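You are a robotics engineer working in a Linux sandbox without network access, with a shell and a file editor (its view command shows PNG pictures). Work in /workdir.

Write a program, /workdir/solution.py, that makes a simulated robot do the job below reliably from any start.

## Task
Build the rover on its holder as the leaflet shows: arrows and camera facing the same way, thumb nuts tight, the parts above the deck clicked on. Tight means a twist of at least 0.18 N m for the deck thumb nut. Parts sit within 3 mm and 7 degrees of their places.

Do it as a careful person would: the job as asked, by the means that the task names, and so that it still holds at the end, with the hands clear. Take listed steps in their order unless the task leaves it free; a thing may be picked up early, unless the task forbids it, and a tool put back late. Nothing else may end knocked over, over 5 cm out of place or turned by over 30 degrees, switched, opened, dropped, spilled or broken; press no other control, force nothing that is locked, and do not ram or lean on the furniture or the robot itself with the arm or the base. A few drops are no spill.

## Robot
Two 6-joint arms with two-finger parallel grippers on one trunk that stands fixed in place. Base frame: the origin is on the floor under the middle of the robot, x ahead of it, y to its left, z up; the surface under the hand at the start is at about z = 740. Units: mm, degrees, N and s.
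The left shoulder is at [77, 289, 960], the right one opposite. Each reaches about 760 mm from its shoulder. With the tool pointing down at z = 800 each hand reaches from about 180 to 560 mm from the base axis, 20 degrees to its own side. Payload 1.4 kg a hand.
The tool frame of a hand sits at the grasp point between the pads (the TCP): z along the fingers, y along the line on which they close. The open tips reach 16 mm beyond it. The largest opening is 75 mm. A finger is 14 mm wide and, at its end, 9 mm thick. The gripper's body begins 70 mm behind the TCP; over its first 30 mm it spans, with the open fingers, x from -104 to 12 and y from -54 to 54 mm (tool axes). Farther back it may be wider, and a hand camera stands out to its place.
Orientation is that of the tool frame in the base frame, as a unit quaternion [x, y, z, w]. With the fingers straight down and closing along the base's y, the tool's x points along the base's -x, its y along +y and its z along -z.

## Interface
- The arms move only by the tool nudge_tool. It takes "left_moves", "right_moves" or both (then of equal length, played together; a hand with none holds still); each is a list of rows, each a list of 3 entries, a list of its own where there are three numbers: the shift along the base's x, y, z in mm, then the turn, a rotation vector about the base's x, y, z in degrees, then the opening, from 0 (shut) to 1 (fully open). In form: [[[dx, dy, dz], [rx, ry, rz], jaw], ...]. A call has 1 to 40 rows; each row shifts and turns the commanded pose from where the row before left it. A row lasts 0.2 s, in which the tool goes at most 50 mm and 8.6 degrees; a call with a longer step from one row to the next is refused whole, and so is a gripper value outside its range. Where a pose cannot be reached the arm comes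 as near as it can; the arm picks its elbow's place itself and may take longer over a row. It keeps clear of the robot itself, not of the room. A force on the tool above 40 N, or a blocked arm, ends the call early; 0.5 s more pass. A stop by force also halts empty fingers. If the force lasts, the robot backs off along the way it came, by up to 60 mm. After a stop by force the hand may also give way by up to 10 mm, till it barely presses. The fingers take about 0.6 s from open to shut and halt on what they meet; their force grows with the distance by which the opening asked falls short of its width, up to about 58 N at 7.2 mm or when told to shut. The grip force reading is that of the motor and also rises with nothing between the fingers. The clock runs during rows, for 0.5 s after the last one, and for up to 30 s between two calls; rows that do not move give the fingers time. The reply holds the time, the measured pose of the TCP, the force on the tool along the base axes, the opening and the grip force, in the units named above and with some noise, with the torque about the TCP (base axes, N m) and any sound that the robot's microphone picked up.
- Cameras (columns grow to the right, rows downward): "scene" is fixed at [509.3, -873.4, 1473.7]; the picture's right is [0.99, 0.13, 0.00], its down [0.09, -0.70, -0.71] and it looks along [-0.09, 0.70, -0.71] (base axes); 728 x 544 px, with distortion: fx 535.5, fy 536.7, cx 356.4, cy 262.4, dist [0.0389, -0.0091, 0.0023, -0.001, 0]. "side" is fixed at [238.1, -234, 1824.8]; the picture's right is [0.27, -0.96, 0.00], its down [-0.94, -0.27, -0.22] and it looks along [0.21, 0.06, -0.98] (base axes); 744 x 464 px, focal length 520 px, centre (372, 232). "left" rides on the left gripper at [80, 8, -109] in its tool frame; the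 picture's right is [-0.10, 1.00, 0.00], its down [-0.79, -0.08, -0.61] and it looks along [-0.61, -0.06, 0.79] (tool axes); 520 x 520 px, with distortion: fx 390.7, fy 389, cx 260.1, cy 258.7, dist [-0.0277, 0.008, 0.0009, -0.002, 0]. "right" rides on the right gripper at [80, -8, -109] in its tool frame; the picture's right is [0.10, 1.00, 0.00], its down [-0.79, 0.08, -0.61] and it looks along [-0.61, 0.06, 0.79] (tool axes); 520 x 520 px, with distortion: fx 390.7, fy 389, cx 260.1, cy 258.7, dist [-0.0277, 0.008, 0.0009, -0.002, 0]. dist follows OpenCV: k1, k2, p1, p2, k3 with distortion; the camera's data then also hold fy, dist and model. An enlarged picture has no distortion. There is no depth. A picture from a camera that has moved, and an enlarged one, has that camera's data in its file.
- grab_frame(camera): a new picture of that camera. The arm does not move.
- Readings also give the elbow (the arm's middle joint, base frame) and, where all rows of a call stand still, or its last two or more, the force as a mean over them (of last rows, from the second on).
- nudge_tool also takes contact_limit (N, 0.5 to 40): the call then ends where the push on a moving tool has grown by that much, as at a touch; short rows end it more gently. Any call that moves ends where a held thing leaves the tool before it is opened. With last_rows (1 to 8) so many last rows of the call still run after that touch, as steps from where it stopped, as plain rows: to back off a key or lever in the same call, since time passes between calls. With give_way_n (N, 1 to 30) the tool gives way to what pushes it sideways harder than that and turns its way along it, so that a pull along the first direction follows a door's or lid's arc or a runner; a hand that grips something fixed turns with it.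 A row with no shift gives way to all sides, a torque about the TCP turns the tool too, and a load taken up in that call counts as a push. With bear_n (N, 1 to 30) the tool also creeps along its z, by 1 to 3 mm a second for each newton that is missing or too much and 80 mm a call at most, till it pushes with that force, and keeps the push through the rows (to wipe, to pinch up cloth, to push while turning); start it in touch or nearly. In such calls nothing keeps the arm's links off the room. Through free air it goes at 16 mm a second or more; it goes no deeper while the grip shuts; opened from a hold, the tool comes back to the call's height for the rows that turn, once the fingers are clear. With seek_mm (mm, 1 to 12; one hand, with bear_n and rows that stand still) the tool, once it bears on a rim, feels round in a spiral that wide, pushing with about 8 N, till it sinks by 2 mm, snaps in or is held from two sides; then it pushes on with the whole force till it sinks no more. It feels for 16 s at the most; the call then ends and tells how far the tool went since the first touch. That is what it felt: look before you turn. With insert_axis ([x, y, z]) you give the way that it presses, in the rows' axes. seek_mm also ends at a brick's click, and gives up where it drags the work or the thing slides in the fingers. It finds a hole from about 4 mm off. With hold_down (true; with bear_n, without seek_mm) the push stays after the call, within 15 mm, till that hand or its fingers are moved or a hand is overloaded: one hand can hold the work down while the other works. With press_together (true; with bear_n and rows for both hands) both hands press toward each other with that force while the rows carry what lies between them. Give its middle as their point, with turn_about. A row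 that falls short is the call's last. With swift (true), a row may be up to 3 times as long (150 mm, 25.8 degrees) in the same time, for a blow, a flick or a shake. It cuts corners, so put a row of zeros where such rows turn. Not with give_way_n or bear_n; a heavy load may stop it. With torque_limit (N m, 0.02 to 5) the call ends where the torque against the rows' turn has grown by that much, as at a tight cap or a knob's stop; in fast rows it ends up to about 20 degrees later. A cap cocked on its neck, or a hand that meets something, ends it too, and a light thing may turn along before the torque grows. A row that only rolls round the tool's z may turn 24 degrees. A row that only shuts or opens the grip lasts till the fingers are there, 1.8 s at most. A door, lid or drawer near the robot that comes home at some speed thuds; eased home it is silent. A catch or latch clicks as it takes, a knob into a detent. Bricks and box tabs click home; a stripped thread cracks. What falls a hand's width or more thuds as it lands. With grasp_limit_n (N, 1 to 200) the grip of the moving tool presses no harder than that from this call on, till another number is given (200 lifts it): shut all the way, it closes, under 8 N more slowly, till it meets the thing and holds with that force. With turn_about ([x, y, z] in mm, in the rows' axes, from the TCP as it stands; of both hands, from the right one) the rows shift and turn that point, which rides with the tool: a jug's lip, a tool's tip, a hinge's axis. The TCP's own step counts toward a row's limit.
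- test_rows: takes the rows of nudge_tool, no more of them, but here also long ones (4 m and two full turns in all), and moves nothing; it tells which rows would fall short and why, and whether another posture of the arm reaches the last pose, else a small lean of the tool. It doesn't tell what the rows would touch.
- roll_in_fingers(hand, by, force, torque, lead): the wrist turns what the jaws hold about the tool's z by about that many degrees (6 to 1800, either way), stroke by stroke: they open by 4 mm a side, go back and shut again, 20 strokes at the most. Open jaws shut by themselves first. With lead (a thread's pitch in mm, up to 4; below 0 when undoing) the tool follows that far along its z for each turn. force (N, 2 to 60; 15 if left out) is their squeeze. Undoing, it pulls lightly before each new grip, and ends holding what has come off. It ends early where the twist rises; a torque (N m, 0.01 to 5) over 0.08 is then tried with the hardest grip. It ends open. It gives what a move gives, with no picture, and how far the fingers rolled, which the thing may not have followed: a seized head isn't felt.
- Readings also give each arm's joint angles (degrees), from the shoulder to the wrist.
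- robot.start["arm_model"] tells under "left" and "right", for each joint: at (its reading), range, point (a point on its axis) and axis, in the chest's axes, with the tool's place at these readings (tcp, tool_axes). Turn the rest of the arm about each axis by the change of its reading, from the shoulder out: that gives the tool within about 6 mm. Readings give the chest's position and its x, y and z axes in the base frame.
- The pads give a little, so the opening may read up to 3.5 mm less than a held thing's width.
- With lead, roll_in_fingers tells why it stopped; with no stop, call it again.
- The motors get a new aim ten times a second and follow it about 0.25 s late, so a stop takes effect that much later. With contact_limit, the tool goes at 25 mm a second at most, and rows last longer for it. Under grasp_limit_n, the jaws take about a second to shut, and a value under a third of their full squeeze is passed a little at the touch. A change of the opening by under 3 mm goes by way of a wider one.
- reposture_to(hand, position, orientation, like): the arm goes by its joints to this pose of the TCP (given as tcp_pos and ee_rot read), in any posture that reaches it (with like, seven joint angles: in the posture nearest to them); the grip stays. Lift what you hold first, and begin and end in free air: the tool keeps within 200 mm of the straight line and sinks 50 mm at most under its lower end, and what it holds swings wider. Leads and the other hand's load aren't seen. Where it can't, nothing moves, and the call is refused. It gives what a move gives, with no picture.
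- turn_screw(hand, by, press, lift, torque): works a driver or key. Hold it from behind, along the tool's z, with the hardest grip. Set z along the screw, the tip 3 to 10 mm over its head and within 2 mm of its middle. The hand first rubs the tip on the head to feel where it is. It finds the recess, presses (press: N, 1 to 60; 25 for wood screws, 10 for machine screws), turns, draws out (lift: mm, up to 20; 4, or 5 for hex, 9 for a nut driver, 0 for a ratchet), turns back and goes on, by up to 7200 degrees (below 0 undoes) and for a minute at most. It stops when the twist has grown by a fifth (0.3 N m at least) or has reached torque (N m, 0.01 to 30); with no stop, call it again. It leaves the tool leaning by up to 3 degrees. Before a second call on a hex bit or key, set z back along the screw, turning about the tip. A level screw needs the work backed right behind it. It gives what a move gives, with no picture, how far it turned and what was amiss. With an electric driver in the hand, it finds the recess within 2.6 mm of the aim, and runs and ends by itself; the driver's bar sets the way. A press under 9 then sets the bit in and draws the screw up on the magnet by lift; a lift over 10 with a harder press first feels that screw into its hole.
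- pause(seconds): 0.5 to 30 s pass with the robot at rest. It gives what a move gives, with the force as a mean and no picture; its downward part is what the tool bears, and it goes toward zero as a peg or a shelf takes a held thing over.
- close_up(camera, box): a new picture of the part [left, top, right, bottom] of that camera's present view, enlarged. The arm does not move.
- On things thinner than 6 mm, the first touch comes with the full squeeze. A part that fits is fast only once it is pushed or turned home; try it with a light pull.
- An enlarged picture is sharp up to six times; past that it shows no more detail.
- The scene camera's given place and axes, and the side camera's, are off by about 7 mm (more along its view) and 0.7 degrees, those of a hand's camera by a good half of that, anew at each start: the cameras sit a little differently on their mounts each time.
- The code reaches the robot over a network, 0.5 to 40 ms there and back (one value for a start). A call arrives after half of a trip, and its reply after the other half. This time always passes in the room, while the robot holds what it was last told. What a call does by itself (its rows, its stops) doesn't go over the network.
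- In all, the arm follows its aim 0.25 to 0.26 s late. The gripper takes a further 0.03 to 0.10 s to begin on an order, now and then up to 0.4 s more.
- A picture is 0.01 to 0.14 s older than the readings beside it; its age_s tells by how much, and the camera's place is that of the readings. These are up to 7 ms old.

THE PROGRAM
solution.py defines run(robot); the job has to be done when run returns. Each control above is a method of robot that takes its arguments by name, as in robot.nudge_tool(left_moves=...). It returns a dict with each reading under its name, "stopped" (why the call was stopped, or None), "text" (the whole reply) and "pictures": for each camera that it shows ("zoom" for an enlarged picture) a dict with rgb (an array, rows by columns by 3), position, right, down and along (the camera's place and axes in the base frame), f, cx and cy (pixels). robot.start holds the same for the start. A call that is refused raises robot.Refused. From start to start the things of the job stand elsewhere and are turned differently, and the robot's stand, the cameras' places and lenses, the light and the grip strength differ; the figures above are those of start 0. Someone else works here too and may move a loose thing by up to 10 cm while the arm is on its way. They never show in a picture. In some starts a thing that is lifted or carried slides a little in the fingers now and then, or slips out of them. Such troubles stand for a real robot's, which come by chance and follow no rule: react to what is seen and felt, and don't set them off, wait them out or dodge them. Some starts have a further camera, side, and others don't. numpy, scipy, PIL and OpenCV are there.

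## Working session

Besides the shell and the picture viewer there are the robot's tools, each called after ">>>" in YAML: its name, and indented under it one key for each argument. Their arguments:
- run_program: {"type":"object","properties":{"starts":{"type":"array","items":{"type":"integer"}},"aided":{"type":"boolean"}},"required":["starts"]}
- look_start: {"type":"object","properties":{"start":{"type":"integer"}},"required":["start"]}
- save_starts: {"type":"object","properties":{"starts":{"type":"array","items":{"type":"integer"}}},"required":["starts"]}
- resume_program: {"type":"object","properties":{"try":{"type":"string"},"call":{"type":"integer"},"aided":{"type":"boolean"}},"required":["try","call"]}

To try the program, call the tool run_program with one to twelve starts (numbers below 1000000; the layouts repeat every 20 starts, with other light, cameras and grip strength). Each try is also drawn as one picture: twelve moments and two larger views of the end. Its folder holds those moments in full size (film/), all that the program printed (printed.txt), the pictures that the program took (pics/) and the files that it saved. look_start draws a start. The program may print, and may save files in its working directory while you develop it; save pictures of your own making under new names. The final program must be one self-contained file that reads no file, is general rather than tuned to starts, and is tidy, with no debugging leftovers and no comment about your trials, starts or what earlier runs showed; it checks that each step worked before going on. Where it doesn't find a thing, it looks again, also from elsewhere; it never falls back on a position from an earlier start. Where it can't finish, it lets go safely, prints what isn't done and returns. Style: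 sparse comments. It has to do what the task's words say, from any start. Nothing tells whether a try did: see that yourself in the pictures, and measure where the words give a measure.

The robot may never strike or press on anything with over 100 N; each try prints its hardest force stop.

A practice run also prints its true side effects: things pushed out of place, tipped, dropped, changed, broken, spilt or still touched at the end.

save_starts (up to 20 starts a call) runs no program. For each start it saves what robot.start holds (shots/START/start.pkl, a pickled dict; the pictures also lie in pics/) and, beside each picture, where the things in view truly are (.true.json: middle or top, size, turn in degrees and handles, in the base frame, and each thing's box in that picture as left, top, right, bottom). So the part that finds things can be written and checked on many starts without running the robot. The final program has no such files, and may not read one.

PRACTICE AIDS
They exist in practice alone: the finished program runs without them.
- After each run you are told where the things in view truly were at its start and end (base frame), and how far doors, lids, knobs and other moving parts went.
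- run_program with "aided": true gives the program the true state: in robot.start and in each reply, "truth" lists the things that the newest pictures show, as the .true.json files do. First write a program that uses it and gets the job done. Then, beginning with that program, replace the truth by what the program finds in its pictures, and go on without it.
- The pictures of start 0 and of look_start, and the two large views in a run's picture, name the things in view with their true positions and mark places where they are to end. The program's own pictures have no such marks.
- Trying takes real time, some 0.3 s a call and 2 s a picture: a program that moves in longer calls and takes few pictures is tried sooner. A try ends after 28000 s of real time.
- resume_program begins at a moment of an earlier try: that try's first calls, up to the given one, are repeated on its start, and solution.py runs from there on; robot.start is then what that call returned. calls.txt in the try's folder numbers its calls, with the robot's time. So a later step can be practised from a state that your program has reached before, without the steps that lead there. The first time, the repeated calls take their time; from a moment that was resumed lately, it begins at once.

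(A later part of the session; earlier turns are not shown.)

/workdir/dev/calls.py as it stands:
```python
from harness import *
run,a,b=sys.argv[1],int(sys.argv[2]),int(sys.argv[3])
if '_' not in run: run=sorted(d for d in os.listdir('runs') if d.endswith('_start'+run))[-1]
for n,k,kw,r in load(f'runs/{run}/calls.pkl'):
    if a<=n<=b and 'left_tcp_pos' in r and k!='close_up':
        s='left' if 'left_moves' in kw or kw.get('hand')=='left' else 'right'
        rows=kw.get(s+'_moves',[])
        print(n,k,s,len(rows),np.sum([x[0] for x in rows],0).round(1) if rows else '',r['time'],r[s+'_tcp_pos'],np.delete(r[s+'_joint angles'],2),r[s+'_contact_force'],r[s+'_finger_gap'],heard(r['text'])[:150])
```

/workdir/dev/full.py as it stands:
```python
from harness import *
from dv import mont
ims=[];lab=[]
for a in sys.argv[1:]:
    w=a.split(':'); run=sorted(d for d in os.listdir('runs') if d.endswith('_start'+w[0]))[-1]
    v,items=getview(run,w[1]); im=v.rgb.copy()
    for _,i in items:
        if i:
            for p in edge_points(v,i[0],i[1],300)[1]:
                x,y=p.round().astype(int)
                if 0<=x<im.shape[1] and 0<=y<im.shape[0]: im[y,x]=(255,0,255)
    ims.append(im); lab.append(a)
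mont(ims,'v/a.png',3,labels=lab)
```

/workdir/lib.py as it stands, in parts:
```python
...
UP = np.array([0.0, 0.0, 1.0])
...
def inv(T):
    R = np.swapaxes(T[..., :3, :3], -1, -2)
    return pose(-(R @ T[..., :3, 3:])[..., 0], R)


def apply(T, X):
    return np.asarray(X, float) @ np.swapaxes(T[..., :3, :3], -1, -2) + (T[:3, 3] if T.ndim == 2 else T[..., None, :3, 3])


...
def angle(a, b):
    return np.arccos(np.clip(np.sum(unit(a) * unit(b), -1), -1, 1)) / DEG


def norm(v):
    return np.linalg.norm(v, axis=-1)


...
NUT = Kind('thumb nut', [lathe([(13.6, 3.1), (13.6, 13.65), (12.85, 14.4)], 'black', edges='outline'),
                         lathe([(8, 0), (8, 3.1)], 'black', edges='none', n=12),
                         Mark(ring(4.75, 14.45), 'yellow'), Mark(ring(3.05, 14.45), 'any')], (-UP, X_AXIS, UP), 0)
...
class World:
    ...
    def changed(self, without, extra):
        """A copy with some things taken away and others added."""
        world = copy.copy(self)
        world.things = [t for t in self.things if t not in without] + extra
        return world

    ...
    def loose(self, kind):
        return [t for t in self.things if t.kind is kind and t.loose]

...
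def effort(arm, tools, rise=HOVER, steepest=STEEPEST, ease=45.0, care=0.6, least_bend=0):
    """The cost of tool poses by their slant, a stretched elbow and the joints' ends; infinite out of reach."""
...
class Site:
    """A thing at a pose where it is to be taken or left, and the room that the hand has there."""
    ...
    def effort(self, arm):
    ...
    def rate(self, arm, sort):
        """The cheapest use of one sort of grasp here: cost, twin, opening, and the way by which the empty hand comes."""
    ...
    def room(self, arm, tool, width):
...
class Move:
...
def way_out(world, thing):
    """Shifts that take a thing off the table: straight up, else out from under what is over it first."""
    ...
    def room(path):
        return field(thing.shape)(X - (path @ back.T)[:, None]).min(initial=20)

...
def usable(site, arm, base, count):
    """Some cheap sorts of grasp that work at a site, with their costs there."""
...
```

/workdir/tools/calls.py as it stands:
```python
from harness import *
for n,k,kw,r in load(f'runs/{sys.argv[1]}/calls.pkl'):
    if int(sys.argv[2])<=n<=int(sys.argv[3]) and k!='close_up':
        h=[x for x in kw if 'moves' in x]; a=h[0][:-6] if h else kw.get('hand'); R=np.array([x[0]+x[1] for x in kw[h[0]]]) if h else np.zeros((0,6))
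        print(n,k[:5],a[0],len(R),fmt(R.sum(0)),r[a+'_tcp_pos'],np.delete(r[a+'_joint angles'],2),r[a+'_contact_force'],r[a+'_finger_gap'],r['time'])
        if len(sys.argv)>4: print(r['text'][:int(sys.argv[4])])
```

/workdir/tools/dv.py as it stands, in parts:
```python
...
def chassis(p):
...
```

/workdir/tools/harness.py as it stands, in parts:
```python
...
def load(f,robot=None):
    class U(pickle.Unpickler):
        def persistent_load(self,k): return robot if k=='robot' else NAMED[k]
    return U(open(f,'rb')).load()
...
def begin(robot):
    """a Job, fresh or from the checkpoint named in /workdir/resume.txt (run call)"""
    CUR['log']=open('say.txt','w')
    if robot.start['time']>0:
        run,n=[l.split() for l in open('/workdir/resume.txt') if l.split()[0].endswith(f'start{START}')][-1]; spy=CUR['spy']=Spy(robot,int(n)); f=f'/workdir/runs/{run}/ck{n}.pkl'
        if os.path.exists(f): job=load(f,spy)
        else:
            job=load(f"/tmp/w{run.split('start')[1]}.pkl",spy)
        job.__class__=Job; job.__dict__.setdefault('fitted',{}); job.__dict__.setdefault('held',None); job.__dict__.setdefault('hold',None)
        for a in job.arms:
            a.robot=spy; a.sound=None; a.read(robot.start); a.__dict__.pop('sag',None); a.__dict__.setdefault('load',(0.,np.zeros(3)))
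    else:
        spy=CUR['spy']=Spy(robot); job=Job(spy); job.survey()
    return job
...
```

```bash
cd /workdir; sed -n 15,54p runs/051_start357/say.txt | cut -c1-170; ./py dev/calls.py 051_start357 62 92 | cut -c1-200;  ./py dev/full.py 357:65 357:68 357:70 357:72 357:89 357:130
```

```text
61 == drag thumb nut [425.8 -20.6 747.4] right [35.7 53.2 75.5 39.5 85.7 11.2] [-80.0 0.0 0.0] 128.30
63 base [-1.9 1.9 1.2 -0.2 0.2 0.0] 0.61 0.28
63 refit thumb nut [-0.1 0.8 0.6 0.0 -0.3 -0.6] 0.97 0.91 0.67
63 refit battery [-0.7 0.1 -0.7 0.3 -0.2 2.1] 0.95 0.95 0.33
65 base [1.3 -0.3 0.1 -0.0 0.1 -0.2] 0.68 0.25
65 refit thumb nut [-0.7 -0.5 1.0 0.1 -0.7 -0.5] 0.93 0.94 0.68
67 pressed [1.8 1.0 0.1]
68 dragged [-94.8 -11.3 -12.8] [-80.0 0.0 0.0]
70 base [-0.4 -0.2 -0.8 0.1 -0.0 -0.3] 0.62 0.25
70 refit thumb nut [28.5 -2.1 -1.9 -0.1 -0.0 0.4] 0.08 0.46 1.00
70 search 0.69 0.98 0.82
70 == drag thumb nut [383.2 -48.7 758.6] right [35.4 38.9 97.8 30.5 89.7 30.5] [-77.3 20.7 0.0] 144.80
72 base [-0.1 0.1 0.6 -0.0 0.1 0.1] 0.58 0.60
72 refit thumb nut [6.3 3.4 -9.8 0.0 0.0 0.0] 0.00 0.00 0.00
72 noticed thumb nut [426.4 -21.2 740.0] [0.0 -0.0 1.0] 0.85 0.89
74 base [-0.7 1.4 0.9 -0.1 0.0 -0.0] 0.61 0.46
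74 refit thumb nut [3.2 -8.7 1.4 0.8 -1.8 0.0] 0.31 0.68 0.86
76 pressed [-1.0 -0.8 -2.9]
77 dragged [-93.8 10.1 -13.3] [-77.3 20.7 0.0]
79 base [-0.5 -1.2 -1.2 -0.1 0.0 0.0] 0.65 0.34
79 refit thumb nut [8.7 -16.3 -19.9 -0.8 -2.3 0.2] 0.04 0.36 1.00
79 search 0.34 0.99 0.69
79 LOST thumb nut [327.0 -42.6 758.6]
82 base [1.3 -0.1 -0.1 -0.1 -0.1 0.2] 0.54 0.98
82 base [0.0 0.1 -0.0 0.1 -0.1 0.2] 0.54 0.98
82 == drag thumb nut [426.4 -21.2 747.2] right [35.1 51.9 78.2 37.2 89.6 30.2] [-80.0 0.0 0.0] 166.30
84 base [-1.0 1.1 0.2 0.1 0.1 0.3] 0.59 0.42
84 refit thumb nut [-0.8 -0.2 1.0 0.0 -0.1 0.3] 0.94 0.92 0.75
84 refit battery [-0.3 0.7 0.8 -0.1 0.2 -0.9] 0.97 0.97 0.75
86 base [-0.8 -0.3 0.8 -0.1 0.2 0.1] 0.51 0.31
86 refit thumb nut [0.0 -0.5 0.3 -0.2 -0.4 -3.5] 0.92 0.93 0.79
88 pressed [0.4 2.7 1.0]
89 dragged [-96.6 -10.0 -11.3] [-80.0 0.0 0.0]
91 base [-0.3 0.5 -0.1 -0.2 0.0 0.3] 0.61 0.37
91 refit thumb nut [20.7 -10.0 -1.6 0.0 -0.1 0.2] 0.16 0.49 0.99
91 search 0.44 0.90 0.99
91 LOST thumb nut [367.6 -27.9 748.5]
93 base [1.0 -0.2 -0.5 -0.1 -0.0 0.3] 0.55 0.98
93 base [0.0 0.1 -0.1 0.0 -0.1 0.2] 0.55 0.98
95 base [-0.7 0.4 -1.1 0.0 0.1 0.2] 0.61 0.97
62 nudge_tool right 21 [ 156.5  441.5 -175.1] 133.1 [427.3, -8.0, 816.6] [35.9 48.5 72.7 46.1 85.6 11.2] [0.1, 0.6, 0.6] 0.0 
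64 nudge_tool right 9 [  2.   -4.5 -34.1] 136.6 [427.9, -8.3, 782.0] [35.9 51.9 74.8 41.  85.9 11.6] [0.4, 0.5, 1.1] 0.0 
66 nudge_tool right 6 [ -1.2   1.9 -10.4] 138.5 [430.0, -5.8, 774.6] [35.9 52.5 75.5 38.8 85.8 11.6] [-0.6, -0.5, 3.2] 0.0 
68 nudge_tool right 18 [-88.9  -1.2  11.5] 142.7 [333.3, -14.9, 762.8] [42.9 41.3 99.6 29.4 86.7 18.1] [2.1, 1.8, -1.5] 0.0 
69 nudge_tool right 8 [ 3.6  1.  49.7] 144.8 [334.0, -15.4, 808.6] [42.7 35.8 97.1 37.3 86.6 18. ] [0.9, 0.6, -2.0] 0.0 
71 nudge_tool right 10 [ 52.  -32.1  31.6] 150.5 [383.9, -43.3, 837.7] [35.2 32.8 94.7 39.  89.6 30.1] [-0.1, 0.3, -2.3] 0.0 
73 nudge_tool right 9 [ -9.8  -1.4 -63.2] 154.1 [385.6, -40.5, 800.7] [35.3 37.  97.3 32.2 89.6 30.3] [0.3, 0.6, 1.8] 0.0 
75 nudge_tool right 7 [  0.7   1.2 -13.8] 156.2 [385.8, -40.1, 786.1] [35.3 38.7 98.1 29.6 89.5 30.4] [0.7, 0.0, 1.0] 0.0 
77 nudge_tool right 17 [-86.4  19.3   7.8] 160.2 [293.3, -26.1, 777.0] [ 45.4  31.7 112.9  25.3  90.8  39.9] [1.9, 0.9, -0.8] 0.0 
78 nudge_tool right 9 [-1.  -1.6 55.2] 162.5 [289.3, -31.3, 826.1] [ 45.2  24.5 110.7  35.1  90.7  39.8] [-0.2, -0.9, -1.1] 0.0 
80 reposture_to right 0  163.6 [289.6, -30.8, 826.7] [ 45.3  24.5 110.5  35.2  90.7  39.8] [-0.7, -0.4, -2.0] 0.0 
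81 nudge_tool right 11 [  72.3 -106.2  119.2] 166.3 [361.6, -127.9, 944.6] [ 29.3  10.2 100.9  53.7  98.5  38.9] [-0.4, -0.3, -1.9] 0.0 
83 nudge_tool right 12 [  65.4  125.1 -140.6] 173.1 [428.9, -13.3, 822.4] [35.  45.5 76.7 44.2 89.7 30.1] [-3.1, -2.5, 1.1] 0.0 
85 nudge_tool right 9 [ -5.3   3.4 -37. ] 176.4 [425.7, -8.7, 785.4] [35.6 48.6 80.1 37.4 89.5 30.4] [-2.4, -1.9, 0.1] 0.0 
87 nudge_tool right 7 [ -7.4  -8.3 -21.1] 178.6 [426.8, -7.5, 774.8] [35.6 49.9 80.5 35.7 89.4 30.8] [1.1, 1.1, 2.3] 0.0 
89 nudge_tool right 18 [-87.7  -2.9  11.9] 182.8 [329.9, -17.2, 763.5] [ 42.6  39.3 103.1  27.9  90.5  37.3] [2.4, 1.6, -1.6] 0.0 
90 nudge_tool right 9 [ 0.  -2.2 55.7] 185.1 [327.1, -20.4, 812.3] [ 42.5  32.7 101.2  36.6  90.4  37.1] [0.9, -0.3, -1.7] 0.0 
92 nudge_tool right 11 [  34.5 -113.4  131.8] 188.3 [361.6, -128.0, 946.6] [ 29.1  10.1 100.5  54.2  98.2  38.7] [-1.5, 0.6, -1.9] 0.0 Traceback (most recent call last):
  File "/workdir/dev/full.py", line 6, in <module>
    v,items=getview(run,w[1]); im=v.rgb.copy()
            ~~~~~~~^^^^^^^^^^
  File "/workdir/tools/harness.py", line 47, in getview
    p,T,w,bl,items=load(f'/workdir/runs/{run}/views/{n}.pkl'); return View(p,T,w,bl),items
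                   ~~~~^^^^^^^^^^^^^^^^^^^^^^^^^^^^^^^^^^^^^^
  File "/workdir/tools/harness.py", line 17, in load
    return U(open(f,'rb')).load()
             ~~~~^^^^^^^^
FileNotFoundError: [Errno 2] No such file or directory: '/workdir/runs/051_start357/views/68.pkl'
```

View /workdir/v/a.png

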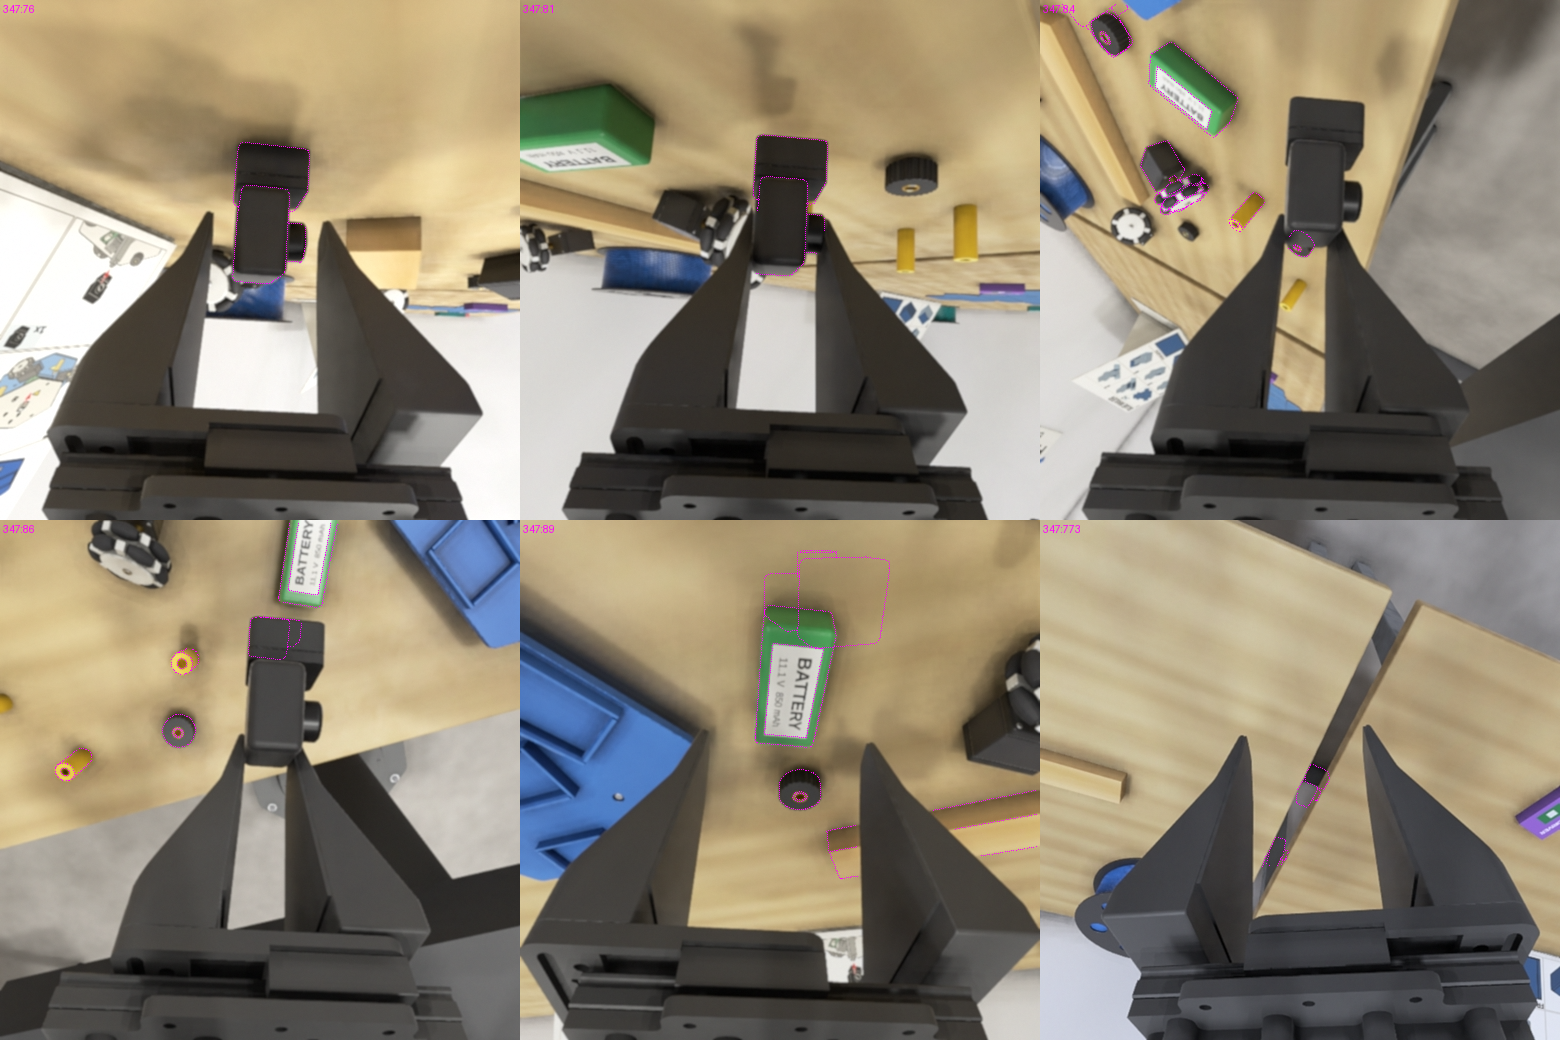

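```bash
cd /workdir; ./py dev/full.py 357:65 357:67 357:70 357:88 357:132 357:130; grep -h -A7 "== drag thumb" runs/04[0-6]*/say.txt runs/051*/say.txt runs/03[6-9]*/say.txt | grep "== drag\|pressed\|dragged" | cut -c1-150
```

```text
508 == drag thumb nut [778.2 148.4 747.0] left [11.1 88.6 36.9 -2.3 99.6 94.5] [-80.0 0.0 0.0] 1139.90
514 pressed [0.1 -2.4 -1.8]
515 dragged [-87.4 2.6 -15.8] [-80.0 0.0 0.0]
540 == drag thumb nut [765.6 146.1 747.4] left [11.5 88.9 36.2 -1.8 100.0 94.7] [-77.3 20.7 0.0] 1199.80
568 == drag thumb nut [763.2 146.4 747.3] left [11.5 87.6 38.9 -3.3 100.0 94.7] [-80.0 0.0 0.0] 1259.80
594 == drag thumb nut [765.7 146.2 747.4] left [12.0 88.4 37.2 -2.3 100.4 95.0] [-77.3 20.7 0.0] 1311.80
622 == drag thumb nut [764.5 146.5 747.4] left [11.5 88.2 37.6 -2.6 100.0 94.7] [-80.0 0.0 0.0] 1370.20
652 == drag thumb nut [762.4 145.8 747.3] left [12.3 87.2 39.8 -3.7 100.7 95.1] [-77.3 20.7 0.0] 1430.40
679 == drag thumb nut [763.9 145.1 747.3] left [11.6 88.1 38.0 -2.8 100.1 94.8] [-80.0 0.0 0.0] 1484.60
707 == drag thumb nut [767.1 145.9 747.3] left [12.0 88.9 36.2 -1.8 100.4 95.0] [-77.3 20.7 0.0] 1540.30
733 == drag thumb nut [765.1 146.9 747.2] left [12.0 88.2 37.7 -2.6 100.4 95.0] [-77.3 20.7 0.0] 1594.80
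760 == drag thumb nut [763.3 146.6 747.4] left [11.5 87.7 38.8 -3.2 100.0 94.7] [-80.0 0.0 0.0] 1654.70
788 == drag thumb nut [764.0 144.6 747.3] left [11.7 88.2 37.7 -2.6 100.1 94.8] [-77.3 20.7 0.0] 1710.60
816 == drag thumb nut [766.1 146.6 747.3] left [12.0 88.3 37.5 -2.5 100.4 94.9] [-77.3 20.7 0.0] 1766.80
843 == drag thumb nut [765.0 146.4 747.4] left [11.5 88.6 36.9 -2.2 100.0 94.7] [-77.3 20.7 0.0] 1828.40
873 == drag thumb nut [763.5 146.0 747.3] left [11.6 87.8 38.5 -3.1 100.0 94.7] [-80.0 0.0 0.0] 1894.50
901 == drag thumb nut [764.2 144.8 747.3] left [11.7 88.3 37.5 -2.5 100.1 94.8] [-77.3 20.7 0.0] 1951.40
929 == drag thumb nut [763.6 145.7 747.3] left [11.6 87.9 38.4 -3.0 100.0 94.8] [-80.0 0.0 0.0] 2007.30
956 == drag thumb nut [765.6 146.4 747.3] left [11.5 89.0 36.1 -1.8 100.0 94.7] [-77.3 20.7 0.0] 2060.70
986 == drag thumb nut [765.2 146.6 747.4] left [11.5 88.7 36.6 -2.1 100.0 94.7] [-77.3 20.7 0.0] 2124.50
1016 == drag thumb nut [764.1 145.2 747.3] left [11.6 88.2 37.7 -2.7 100.1 94.8] [-77.3 20.7 0.0] 2186.80
1044 == drag thumb nut [763.3 146.1 747.3] left [11.5 87.7 38.8 -3.2 100.0 94.7] [-80.0 0.0 0.0] 2242.00
1073 == drag thumb nut [764.2 145.7 747.2] left [11.6 88.2 37.7 -2.7 100.0 94.7] [-77.3 20.7 0.0] 2300.10
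1103 == drag thumb nut [764.3 145.5 747.3] left [11.6 88.3 37.6 -2.6 100.0 94.8] [-77.3 20.7 0.0] 2357.70
1133 == drag thumb nut [763.6 146.2 747.3] left [11.5 87.9 38.4 -3.0 100.0 94.7] [-80.0 0.0 0.0] 2414.80
1161 == drag thumb nut [762.5 146.3 747.3] left [11.5 87.3 39.6 -3.6 100.0 94.7] [-80.0 0.0 0.0] 2469.40
1188 == drag thumb nut [763.8 146.1 747.2] left [11.5 88.0 38.2 -2.9 100.0 94.7] [-77.3 20.7 0.0] 2523.10
1216 == drag thumb nut [762.9 145.7 747.3] left [12.3 87.4 39.3 -3.4 100.7 95.1] [-77.3 20.7 0.0] 2579.60
1244 == drag thumb nut [764.0 146.7 747.4] left [11.5 88.0 38.1 -2.9 99.9 94.7] [-80.0 0.0 0.0] 2634.70
1272 == drag thumb nut [764.1 144.8 747.3] left [11.7 88.2 37.6 -2.6 100.1 94.8] [-77.3 20.7 0.0] 2690.60
1299 == drag thumb nut [762.7 146.4 747.3] left [12.3 87.2 39.8 -3.7 100.6 95.1] [-77.3 20.7 0.0] 2746.70
1329 == drag thumb nut [765.0 146.0 747.4] left [11.5 88.6 36.8 -2.2 100.0 94.7] [-77.3 20.7 0.0] 2806.80
1359 == drag thumb nut [764.9 146.6 747.3] left [11.5 88.5 37.1 -2.4 99.9 94.7] [-77.3 20.7 0.0] 2872.00
1389 == drag thumb nut [764.2 146.1 747.3] left [11.5 88.2 37.7 -2.7 100.0 94.7] [-77.3 20.7 0.0] 2934.40
1417 == drag thumb nut [764.5 145.6 747.3] left [11.6 88.3 37.4 -2.5 100.0 94.8] [-80.0 0.0 0.0] 2995.80
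1444 == drag thumb nut [764.9 146.3 747.2] left [11.5 88.5 37.1 -2.3 100.0 94.7] [-77.3 20.7 0.0] 3052.50
59 == drag thumb nut [775.8 151.8 747.1] left [11.8 91.0 32.8 -1.5 100.1 94.8] [-69.3 40.0 0.0] 112.00
65 pressed [0.2 -0.8 -1.7]
66 dragged [-88.3 1.3 -16.7] [-80.0 0.0 0.0]
68 == drag thumb nut [724.9 150.9 749.5] left [12.3 77.7 52.1 1.6 99.5 96.6] [-56.6 56.6 0.0] 148.30
75 pressed [1.3 0.7 -2.0]
76 dragged [-55.7 53.4 -2.3] [-56.6 56.6 0.0]
78 == drag thumb nut [671.7 204.2 750.2] left [12.4 65.9 64.0 12.3 85.0 -66.7] [-20.7 77.3 0.0] 165.50
84 pressed [2.8 1.0 -0.0]
85 dragged [-6.6 -28.6 -1.3] [-6.5 -24.1 0.0]
87 == drag thumb nut [674.3 195.3 750.5] left [8.9 67.2 61.1 13.9 95.7 65.6] [-12.9 48.3 0.0] 184.60
94 pressed [0.4 -2.1 -1.5]
95 dragged [-23.7 57.5 -10.2] [-12.9 48.3 0.0]
97 == drag thumb nut [677.6 223.9 750.4] left [5.6 68.0 59.6 14.4 93.5 63.2] [-40.0 69.3 0.0] 203.80
103 pressed [2.4 -1.1 -0.5]
104 dragged [-41.6 57.3 -4.2] [-40.0 69.3 0.0]
106 == drag thumb nut [563.4 299.0 747.5] left [-5.4 63.0 62.6 49.8 81.5 103.9] [-69.3 40.0 0.0] 221.70
113 pressed [4.7 -0.1 -0.5]
114 dragged [-41.9 -10.7 0.8] [-48.3 -12.9 0.0]
116 == drag thumb nut [654.2 271.5 750.1] left [-0.3 69.9 51.6 34.3 89.7 88.6] [-77.3 20.7 0.0] 242.50
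122 pressed [2.7 -0.8 -0.1]
123 dragged [-66.1 36.5 0.5] [-69.3 40.0 0.0]
59 == drag thumb nut [777.3 153.4 746.7] left [10.0 92.9 29.1 0.2 98.3 93.4] [-77.3 -20.7 0.0] 112.90
65 pressed [1.4 2.5 -3.6]
66 dragged [-77.3 5.0 0.1] [-80.0 0.0 0.0]
68 == drag thumb nut [704.2 156.8 744.8] left [11.8 77.2 46.0 19.1 97.5 97.4] [-40.0 69.3 0.0] 152.70
75 pressed [2.2 -3.3 0.1]
76 dragged [-38.1 61.9 -1.3] [-40.0 69.3 0.0]
78 == drag thumb nut [670.6 214.8 745.4] left [11.4 66.9 63.1 12.6 84.4 -67.9] [-20.7 77.3 0.0] 170.40
84 pressed [2.2 -2.8 -0.7]
85 dragged [-33.6 80.3 -11.6] [-20.7 77.3 0.0]
87 == drag thumb nut [458.7 288.4 746.4] left [6.4 43.3 97.9 31.1 91.8 -55.3] [-20.7 -77.3 0.0] 191.30
94 pressed [4.1 2.3 0.3]
95 dragged [-20.5 -77.3 -5.8] [-20.7 -77.3 0.0]
97 == drag thumb nut [669.3 257.0 745.4] left [5.9 66.3 63.8 14.5 106.7 78.3] [-56.6 56.6 0.0] 213.90
103 pressed [2.4 -0.4 -0.3]
104 dragged [-63.7 52.8 -4.1] [-56.6 56.6 0.0]
106 == drag thumb nut [559.5 300.8 746.7] left [-3.1 58.3 70.2 43.7 93.6 105.0] [-48.3 -12.9 0.0] 235.50
113 pressed [5.3 0.8 -0.1]
114 dragged [-69.4 -15.9 2.4] [-77.3 -20.7 0.0]
116 == drag thumb nut [444.4 250.9 748.1] left [7.6 45.6 92.0 38.4 98.9 15.5] [-20.7 -77.3 0.0] 258.30
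122 pressed [1.7 0.4 1.2]
123 dragged [3.7 -74.0 0.6] [-0.0 -80.0 0.0]
59 == drag thumb nut [775.4 152.1 747.1] left [11.5 90.9 32.2 -1.1 100.0 94.7] [-69.3 40.0 0.0] 115.10
65 pressed [0.9 1.8 -4.4]
66 dragged [-86.5 4.9 -18.0] [-80.0 0.0 0.0]
68 == drag thumb nut [724.9 151.2 746.9] left [7.3 82.3 42.3 6.7 79.8 81.5] [-56.6 56.6 0.0] 152.50
75 pressed [2.6 0.2 -1.9]
76 dragged [-67.2 38.5 -2.3] [-69.3 40.0 0.0]
78 == drag thumb nut [562.4 300.5 747.3] left [4.6 57.5 70.9 43.5 87.1 -105.8] [-69.3 40.0 0.0] 169.70
84 pressed [3.5 0.6 -0.9]
85 dragged [-44.1 10.9 0.3] [-48.3 12.9 0.0]
87 == drag thumb nut [659.0 186.5 747.1] left [6.3 68.9 55.8 31.6 83.6 107.1] [12.5 21.7 0.0] 193.20
94 pressed [-2.3 -4.6 -3.4]
95 dragged [4.3 10.1 -2.4] [12.5 21.7 0.0]
97 == drag thumb nut [455.9 287.6 748.7] left [4.3 49.0 85.4 44.0 101.1 3.0] [-20.7 -77.3 0.0] 215.10
103 pressed [0.4 4.2 -1.4]
104 dragged [-23.8 -76.1 -9.3] [-20.7 -77.3 0.0]
106 == drag thumb nut [525.2 306.1 748.4] left [-8.1 53.6 79.8 42.0 81.2 101.8] [-24.1 -6.5 0.0] 236.90
113 pressed [3.8 1.3 -1.5]
114 dragged [-19.3 -3.1 -0.4] [-24.1 -6.5 0.0]
116 == drag thumb nut [665.7 194.0 747.1] left [8.5 63.6 72.8 5.4 95.6 95.6] [-20.7 77.3 0.0] 256.30
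122 pressed [2.0 0.3 -2.3]
123 dragged [-20.4 77.0 -3.1] [-20.7 77.3 0.0]
59 == drag thumb nut [776.8 149.3 747.1] left [10.4 90.8 32.8 -1.5 99.1 94.2] [-77.3 -20.7 0.0] 113.40
65 pressed [1.7 -0.7 1.7]
66 dragged [-79.8 1.6 -1.5] [-80.0 0.0 0.0]
68 == drag thumb nut [697.1 152.0 749.8] left [12.4 73.5 51.8 17.0 98.1 98.4] [-25.0 43.3 0.0] 150.90
75 pressed [1.4 0.5 -1.5]
76 dragged [-23.7 42.2 -1.6] [-25.0 43.3 0.0]
78 == drag thumb nut [677.0 189.4 749.9] left [14.0 65.9 67.6 8.3 86.2 -95.3] [-12.9 48.3 0.0] 166.90
84 pressed [1.0 -0.6 -2.3]
85 dragged [-11.3 44.5 -1.6] [-12.9 48.3 0.0]
87 == drag thumb nut [665.0 232.0 750.5] left [13.8 65.2 68.7 8.6 99.3 -80.5] [-20.7 77.3 0.0] 187.30
94 pressed [3.0 -1.4 -0.5]
95 dragged [-18.9 72.4 -1.4] [-20.7 77.3 0.0]
97 == drag thumb nut [457.8 288.2 747.2] left [-2.0 50.1 84.1 44.0 79.5 -2.7] [-20.7 -77.3 0.0] 205.70
103 pressed [-1.0 -0.8 0.6]
104 dragged [-5.1 -85.8 -7.6] [-0.0 -80.0 0.0]
109 == drag thumb nut [458.0 273.9 747.7] left [12.9 46.2 94.7 39.3 101.7 -78.7] [-20.7 -77.3 0.0] 231.70
115 pressed [-1.6 5.0 1.5]
116 dragged [-23.1 -70.8 0.2] [-20.7 -77.3 0.0]
118 == drag thumb nut [658.9 296.0 750.3] left [5.5 64.2 65.3 22.0 118.4 96.1] [-43.3 25.0 0.0] 254.30
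124 pressed [1.8 -0.8 -1.7]
125 dragged [-40.9 22.6 -0.9] [-43.3 25.0 0.0]
549 == drag thumb nut [776.2 153.6 746.8] left [10.0 91.2 32.3 -1.5 98.2 94.1] [-77.3 -20.7 0.0] 1211.90
555 pressed [0.8 0.1 -3.1]
556 dragged [-89.7 0.3 -17.2] [-80.0 0.0 0.0]
568 == drag thumb nut [723.0 153.0 748.9] left [11.2 79.8 42.5 12.1 67.6 -79.1] [-56.6 56.6 0.0] 1247.40
574 pressed [3.5 -0.5 -0.3]
575 dragged [-65.9 62.8 -8.6] [-56.6 56.6 0.0]
511 == drag thumb nut [777.5 149.8 747.0] left [10.4 90.5 33.4 -1.8 98.9 93.5] [-80.0 0.0 0.0] 1158.80
517 pressed [3.0 -0.9 5.8]
518 dragged [-91.4 4.1 -18.1] [-80.0 0.0 0.0]
520 == drag thumb nut [766.0 145.7 746.6] left [11.5 88.2 38.3 -4.3 99.9 94.1] [-77.3 20.7 0.0] 1176.20
526 pressed [-0.3 0.2 -0.5]
527 dragged [-91.4 19.3 -16.0] [-77.3 20.7 0.0]
546 == drag thumb nut [713.6 162.6 743.9] left [10.5 79.1 41.6 21.4 96.8 96.5] [-43.3 25.0 0.0] 1219.00
552 pressed [2.2 -0.2 0.1]
553 dragged [-47.6 -11.9 -2.7] [-48.3 -12.9 0.0]
504 == drag thumb nut [773.2 159.0 746.9] left [10.1 93.6 27.1 1.7 98.7 93.9] [-77.3 -20.7 0.0] 1135.20
510 pressed [-0.1 0.6 -1.8]
511 dragged [-77.2 -15.6 -0.5] [-77.3 -20.7 0.0]
61 == drag thumb nut [425.8 -20.6 747.4] right [35.7 53.2 75.5 39.5 85.7 11.2] [-80.0 0.0 0.0] 128.30
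67 pressed [1.8 1.0 0.1]
68 dragged [-94.8 -11.3 -12.8] [-80.0 0.0 0.0]
70 == drag thumb nut [383.2 -48.7 758.6] right [35.4 38.9 97.8 30.5 89.7 30.5] [-77.3 20.7 0.0] 144.80
76 pressed [-1.0 -0.8 -2.9]
77 dragged [-93.8 10.1 -13.3] [-77.3 20.7 0.0]
82 == drag thumb nut [426.4 -21.2 747.2] right [35.1 51.9 78.2 37.2 89.6 30.2] [-80.0 0.0 0.0] 166.30
88 pressed [0.4 2.7 1.0]
89 dragged [-96.6 -10.0 -11.3] [-80.0 0.0 0.0]
835 == drag thumb nut [508.6 97.5 745.8] left [26.5 58.4 67.1 51.0 78.0 -102.4] [-17.7 17.7 0.0] 1733.80
841 pressed [-2.0 0.9 1.3]
842 dragged [-31.8 57.4 -13.5] [-12.9 48.3 0.0]
844 == drag thumb nut [500.2 101.5 748.6] left [22.5 56.2 70.7 48.2 99.9 92.7] [-21.7 12.5 0.0] 1752.00
850 pressed [-2.0 1.1 1.3]
851 dragged [-14.9 28.6 0.4] [-12.5 21.7 0.0]
853 == drag thumb nut [500.2 113.2 747.3] left [23.0 59.0 65.5 44.9 94.2 23.3] [-12.5 21.7 0.0] 1775.00
860 pressed [-1.0 -1.0 1.9]
861 dragged [-7.7 23.8 2.3] [-6.5 24.1 0.0]
863 == drag thumb nut [494.7 131.1 748.1] left [28.3 53.2 78.8 37.9 95.4 -61.5] [-6.5 24.1 0.0] 1792.60
869 pressed [-0.8 -1.0 -0.9]
870 dragged [-3.6 25.5 0.0] [0.0 25.0 0.0]
872 == drag thumb nut [492.1 145.5 751.0] left [20.1 53.3 75.6 40.4 93.7 20.4] [6.5 24.1 0.0] 1810.50
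878 pressed [0.2 -0.2 1.5]
879 dragged [-7.7 -24.0 0.9] [-6.5 -24.1 0.0]
881 == drag thumb nut [488.2 128.5 747.9] left [21.9 54.8 73.7 40.9 94.0 22.2] [-12.5 21.7 0.0] 1827.80
888 pressed [-0.4 -0.4 2.4]
889 dragged [-15.8 22.5 2.8] [-12.5 21.7 0.0]
891 == drag thumb nut [470.7 149.0 747.6] left [26.8 58.4 69.6 52.1 101.4 -32.5] [-6.5 -24.1 0.0] 1844.50
897 pressed [-1.4 -0.0 1.0]
898 dragged [29.2 10.5 -3.1] [24.1 6.5 0.0]
1060 == drag thumb nut [419.5 1.6 749.6] left [35.9 50.7 81.8 36.3 92.8 76.3] [-40.0 69.3 0.0] 2216.30
1066 pressed [-0.8 -0.2 6.8]
1067 dragged [-63.4 86.5 -8.4] [-40.0 69.3 0.0]
591 == drag thumb nut [582.5 259.9 755.0] left [10.2 64.1 55.7 50.2 87.7 -100.1] [-69.3 -40.0 0.0] 1296.00
595 == drag thumb nut [280.1 -94.7 745.8] right [49.5 35.5 113.7 38.1 97.6 -47.5] [-20.7 77.3 0.0] 1313.90
601 pressed [-0.4 1.1 2.5]
602 dragged [-1.5 92.8 -5.8] [0.0 80.0 0.0]
883 == drag thumb nut [502.1 437.6 752.5] left [-15.5 58.3 66.0 59.1 75.4 -73.8] [-40.0 -69.3 0.0] 1834.80
885 == drag thumb nut [533.4 437.7 754.6] left [-10.4 57.2 70.3 47.1 88.9 -79.2] [-40.0 -69.3 0.0] 1838.30
889 == drag thumb nut [593.1 458.6 756.3] left [-10.2 59.4 71.4 28.0 91.4 -79.9] [-77.3 -20.7 0.0] 1846.00
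893 == drag thumb nut [575.1 461.3 758.6] left [-13.2 66.3 51.7 56.6 84.2 -101.5] [-40.0 -69.3 0.0] 1857.20
926 == drag thumb nut [533.1 437.0 755.5] left [-9.2 57.1 71.2 47.7 93.0 -88.3] [-20.7 -77.3 0.0] 1933.40
928 == drag thumb nut [498.7 436.0 755.6] left [-10.4 54.2 75.8 46.1 92.8 -59.5] [-40.0 -69.3 0.0] 1946.10
959 == drag thumb nut [685.0 441.7 752.8] left [-10.2 68.1 62.8 13.9 79.9 -96.1] [-77.3 -20.7 0.0] 2008.90
961 == drag thumb nut [533.8 437.9 754.4] left [-8.3 58.5 69.5 50.7 96.3 -97.5] [-40.0 -69.3 0.0] 2023.80
521 == drag thumb nut [766.5 160.6 746.7] left [10.4 87.9 38.5 -2.9 98.3 94.2] [-12.9 -48.3 0.0] 1179.90
527 pressed [1.9 0.6 -1.9]
528 dragged [-9.6 -14.9 -0.6] [-12.5 -21.7 0.0]
530 == drag thumb nut [761.3 145.6 746.1] left [13.3 88.6 37.1 -1.9 100.8 95.6] [-20.7 77.3 0.0] 1195.00
536 pressed [-0.2 -1.3 -1.3]
537 dragged [-20.5 40.9 -14.1] [-12.9 48.3 0.0]
61 == drag thumb nut [425.6 -20.6 747.3] right [36.9 54.9 71.6 47.4 79.9 -29.1] [-56.6 56.6 0.0] 148.00
67 pressed [-1.3 1.0 3.4]
68 dragged [-95.6 11.9 -9.1] [-77.3 20.7 0.0]
586 == drag thumb nut [638.2 -25.3 747.4] left [28.4 72.3 54.8 11.7 96.7 96.8] [-77.3 20.7 0.0] 1227.20
593 pressed [4.2 1.4 1.1]
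594 dragged [-72.2 25.1 2.7] [-77.3 20.7 0.0]
743 == drag thumb nut [408.3 -15.4 747.4] right [45.7 48.0 87.8 34.8 99.4 -71.3] [-20.7 77.3 0.0] 1656.10
749 pressed [-12.5 -18.0 57.1]
750 dragged [-38.1 64.2 43.5] [-20.7 77.3 0.0]
757 == drag thumb nut [411.8 -14.2 740.6] left [30.2 49.2 99.4 12.9 70.0 103.9] [-69.3 40.0 0.0] 1709.00
759 == drag thumb nut [413.5 -15.4 752.1] left [38.5 50.8 81.8 36.3 94.8 78.2] [-40.0 69.3 0.0] 1713.80
765 pressed [0.8 -0.8 28.0]
766 dragged [-62.4 86.4 10.6] [-40.0 69.3 0.0]
772 == drag thumb nut [417.6 -17.4 746.7] right [46.9 50.3 84.3 39.6 101.9 -80.0] [-40.0 69.3 0.0] 1752.80
778 pressed [-1.9 -0.4 15.7]
779 dragged [-69.2 57.1 2.4] [-56.6 56.6 0.0]
790 == drag thumb nut [412.2 -17.4 747.1] left [29.0 51.7 125.0 -53.5 64.3 74.5] [-40.0 69.3 0.0] 1801.80
796 pressed [0.7 -0.6 2.3]
797 dragged [-62.8 62.7 -10.8] [-56.6 56.6 0.0]
440 == drag thumb nut [268.6 155.3 752.2] left [46.0 24.3 131.2 24.8 101.8 -36.1] [69.3 -40.0 0.0] 910.60
446 pressed [-0.1 -0.5 2.0]
447 dragged [75.9 -47.4 -2.8] [69.3 -40.0 0.0]
606 == drag thumb nut [349.3 -133.9 747.3] left [56.5 48.3 96.0 15.7 75.1 -109.5] [-20.7 77.3 0.0] 1347.10
612 pressed [12.8 -38.3 52.3]
613 dragged [-19.9 60.8 26.3] [-20.7 77.3 0.0]
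635 == drag thumb nut [347.8 -140.0 747.6] left [59.1 59.4 68.3 47.0 81.7 -109.1] [-20.7 77.3 0.0] 1469.40
641 pressed [2.3 -7.0 3.3]
642 dragged [-30.4 84.3 -10.7] [-20.7 77.3 0.0]
1515 == drag thumb nut [608.2 -214.2 755.0] right [9.6 61.5 56.6 49.5 79.8 -79.8] [6.5 24.1 0.0] 3100.80
1517 == drag thumb nut [579.4 -225.4 750.6] right [-5.8 66.1 57.0 60.2 61.4 102.2] [-40.0 -69.3 0.0] 3118.70
1519 == drag thumb nut [579.4 -225.4 750.6] right [-6.4 62.5 64.1 43.7 36.0 -54.0] [-40.0 -69.3 0.0] 3135.50
1521 == drag thumb nut [626.0 -96.7 745.3] right [26.2 64.7 56.8 28.8 101.2 -36.5] [17.7 -17.7 0.0] 3150.20
1523 == drag thumb nut [596.4 -112.3 754.9] right [21.2 60.2 58.7 47.0 81.7 -98.2] [-40.0 69.3 0.0] 3165.50
1526 == drag driver board [593.5 -243.7 749.0] right [-8.5 67.7 55.2 61.9 61.8 99.3] [-40.0 -69.3 0.0] 3174.20
1532 pressed [2.1 -3.6 -0.4]
539 == drag thumb nut [773.4 155.7 747.0] left [10.9 88.2 38.1 -2.7 99.4 94.7] [-80.0 0.0 0.0] 1179.90
545 pressed [1.4 -0.7 -2.1]
546 dragged [-88.9 1.5 -15.8] [-80.0 0.0 0.0]
570 == drag thumb nut [714.0 157.5 747.6] left [14.6 78.2 44.2 9.8 101.6 38.3] [-56.6 56.6 0.0] 1234.60
576 pressed [2.8 0.3 0.6]
577 dragged [-68.2 59.1 -17.6] [-56.6 56.6 0.0]
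61 == drag thumb nut [425.2 -20.1 747.4] right [38.5 57.7 66.4 57.4 79.1 -67.4] [-80.0 0.0 0.0] 150.20
537 == drag thumb nut [422.5 -10.6 752.4] right [41.6 45.3 90.1 32.3 87.2 -73.6] [-20.7 77.3 0.0] 1235.80
543 pressed [3.2 5.0 -1.5]
544 dragged [-29.0 81.1 -14.3] [-20.7 77.3 0.0]
559 == drag thumb nut [427.3 -17.0 747.1] left [28.5 48.9 121.8 -47.1 63.5 44.1] [-69.3 40.0 0.0] 1300.70
565 pressed [0.7 1.1 4.5]
566 dragged [-87.5 52.4 -13.5] [-69.3 40.0 0.0]
991 == drag thumb nut [534.3 -40.1 747.2] left [33.6 68.3 52.9 44.7 66.3 -101.0] [-56.6 56.6 0.0] 2024.00
1334 == drag thumb nut [487.2 46.1 799.6] left [34.0 50.7 72.8 50.7 85.0 -94.1] [-77.3 -20.7 0.0] 2925.90
1340 pressed [0.2 0.4 -2.2]
1341 dragged [-87.8 -17.7 -16.4] [-77.3 -20.7 0.0]
```

View /workdir/v/a.png

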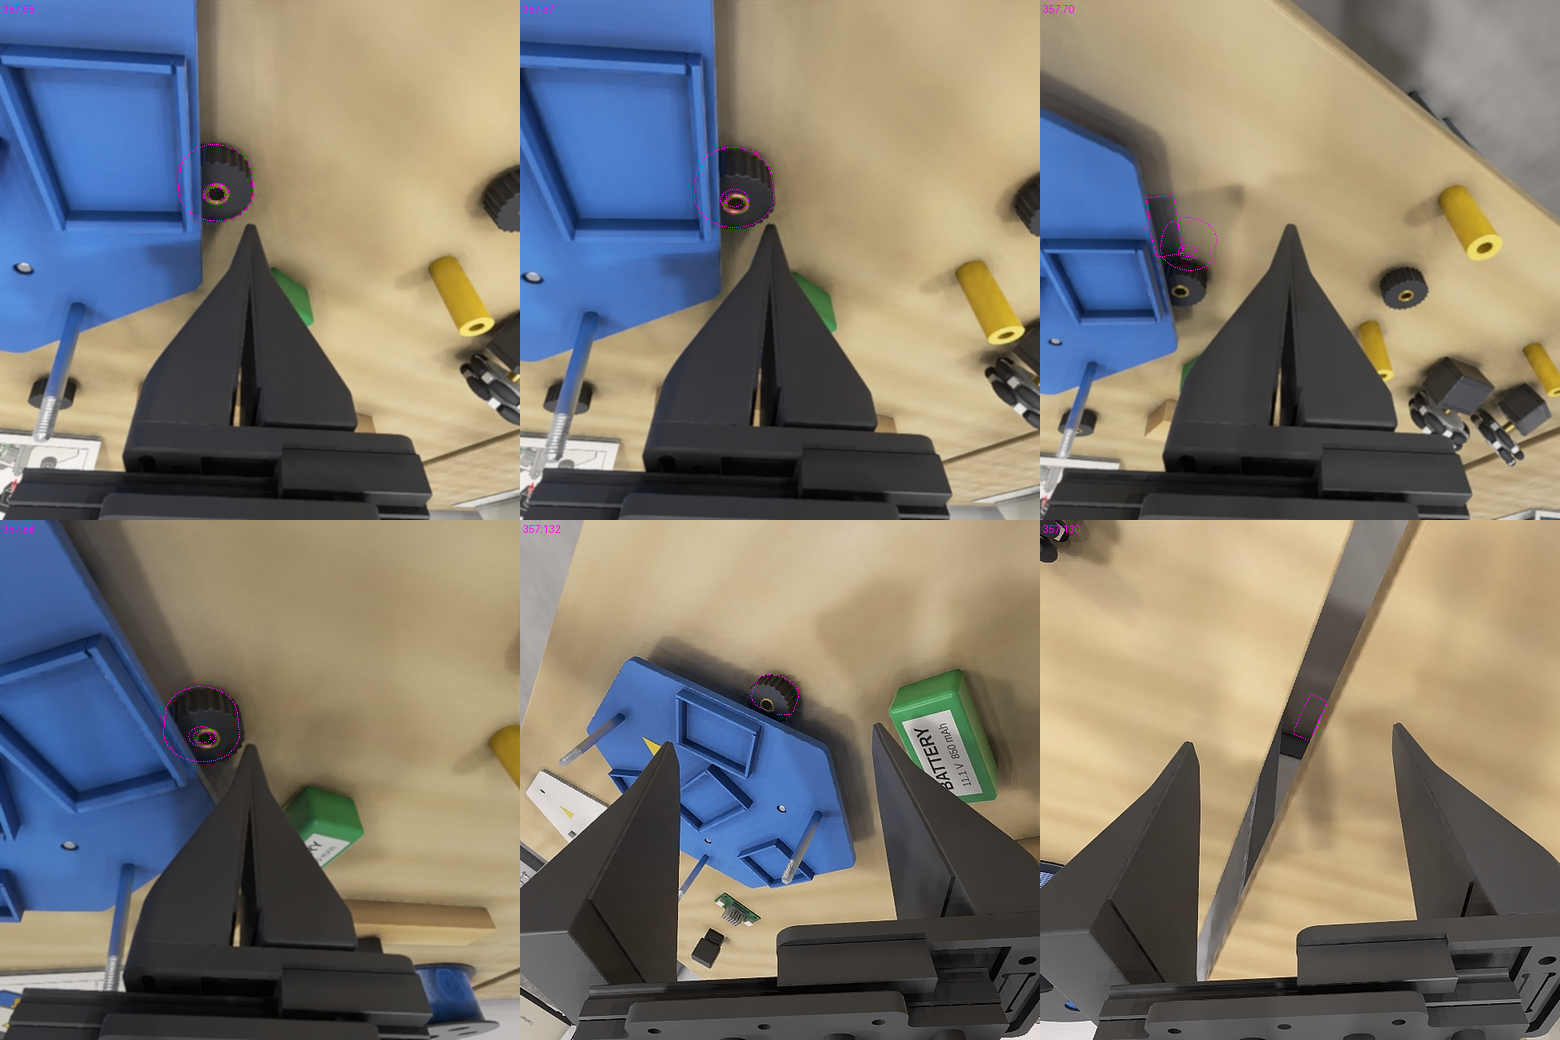

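```bash
cd /workdir; ls runs/051_start357/ck*.pkl | sed 's/.*ck//' | sort -n | head -8 | tr '\n' ' '; for r in runs/0[345]*_start{17,117,137,157,177,197,217,237,357}; do [ -f $r/say.txt ] && echo $r && grep "==" $r/say.txt | head -3 | cut -c1-150; done 2>/dev/null; cat > dev/n357.py <<'E'
from harness import *
for run,n in (('051_start357',61),('051_start357',132),('044_start237',None)):
    if n is None: n=min(int(f[2:-4]) for f in os.listdir(f'runs/{run}') if f.startswith('ck'))
    job=load(f'runs/{run}/ck{n}.pkl'); w=job.world
    thing=min(w.loose(NUT),key=lambda t:norm(t.middle-[426,-21,747]))
    print(run,n,thing.middle,thing.T[2,:3],'rel',apply(inv(job.chassis.T),thing.middle),'wayout',way_out(w,thing))
    for label,ww in (('all',w),('bare',w.changed([t for t in w.things if t.loose and t is not thing],[]))):
        s=Site(ww,thing,thing.T,way_out(ww,thing))
        for arm in job.arms:
            u=usable(s,arm,s.effort(arm).min(0)+s.grasps.costs,4)
            print(label,arm.name,[(int(k),round(float(c),1),round(float(angle(s.tools[s.rate(arm,k)[1],k][:3,2],-UP))),round(float(s.room(arm,s.tools[s.rate(arm,k)[1],k],27.5)[0]),1)) for k,c in u.items()])
E
./py dev/n357.py
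```

```text
59.pkl 70.pkl 82.pkl 132.pkl 151.pkl 174.pkl 194.pkl 212.pkl runs/034_start117
63 == drag thumb nut [431.1 -22.8 747.7] right [38.7 51.6 77.5 48.0 78.8 -76.1] [-20.7 77.3 0.0] 123.70
71 == drag thumb nut [645.5 -23.2 744.0] left [28.1 72.9 54.1 11.6 95.8 95.9] [-80.0 0.0 0.0] 156.70
83 == drag thumb nut [433.1 -24.2 749.0] right [37.7 57.3 67.0 53.1 78.8 -47.1] [-20.7 77.3 0.0] 193.30
runs/037_start157
61 == drag thumb nut [425.6 -20.6 747.3] right [36.9 54.9 71.6 47.4 79.9 -29.1] [-56.6 56.6 0.0] 148.00
70 == battery [491.4 47.0 750.9] right seat 0 1.30 16.14 15.00 166.30 False
97 == wheel drive [439.3 235.9 761.9] left seat 1 1.74 19.98 7.50 215.50 False
runs/038_start177
61 == drag thumb nut [425.2 -20.1 747.4] right [38.5 57.7 66.4 57.4 79.1 -67.4] [-80.0 0.0 0.0] 150.20
67 == battery [494.5 41.8 751.8] right seat 0 1.27 22.74 22.50 164.90 False
87 == wheel drive [440.6 338.8 759.5] left seat 1 1.95 19.55 0.00 202.80 False
runs/039_start197
59 == aside thumb nut [427.1 -18.7 747.4] right 4.42 [336.0 -280.0 740.0] 111.80
67 == aside thumb nut [425.7 -20.3 748.2] right 5.37 [336.0 -280.0 740.0] 150.70
82 == battery [493.4 41.9 751.3] right seat 0 1.30 22.90 22.50 178.50 False
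runs/044_start237
59 == aside thumb nut [425.9 -16.0 747.5] right 4.67 [408.0 56.0 740.0] 111.20
76 == battery [492.1 44.1 751.1] right seat 0 1.30 22.46 22.50 165.90 False
96 == battery [337.4 -279.2 752.0] right seat 0 0.38 0.00 0.00 207.70 False
runs/051_start357
61 == drag thumb nut [425.8 -20.6 747.4] right [35.7 53.2 75.5 39.5 85.7 11.2] [-80.0 0.0 0.0] 128.30
70 == drag thumb nut [383.2 -48.7 758.6] right [35.4 38.9 97.8 30.5 89.7 30.5] [-77.3 20.7 0.0] 144.80
82 == drag thumb nut [426.4 -21.2 747.2] right [35.1 51.9 78.2 37.2 89.6 30.2] [-80.0 0.0 0.0] 166.30Traceback (most recent call last):
  File "/workdir/dev/n357.py", line 4, in <module>
    job=load(f'runs/{run}/ck{n}.pkl'); w=job.world
  File "/workdir/tools/harness.py", line 17, in load
    return U(open(f,'rb')).load()
             ~~~~^^^^^^^^
FileNotFoundError: [Errno 2] No such file or directory: 'runs/051_start357/ck61.pkl'
```

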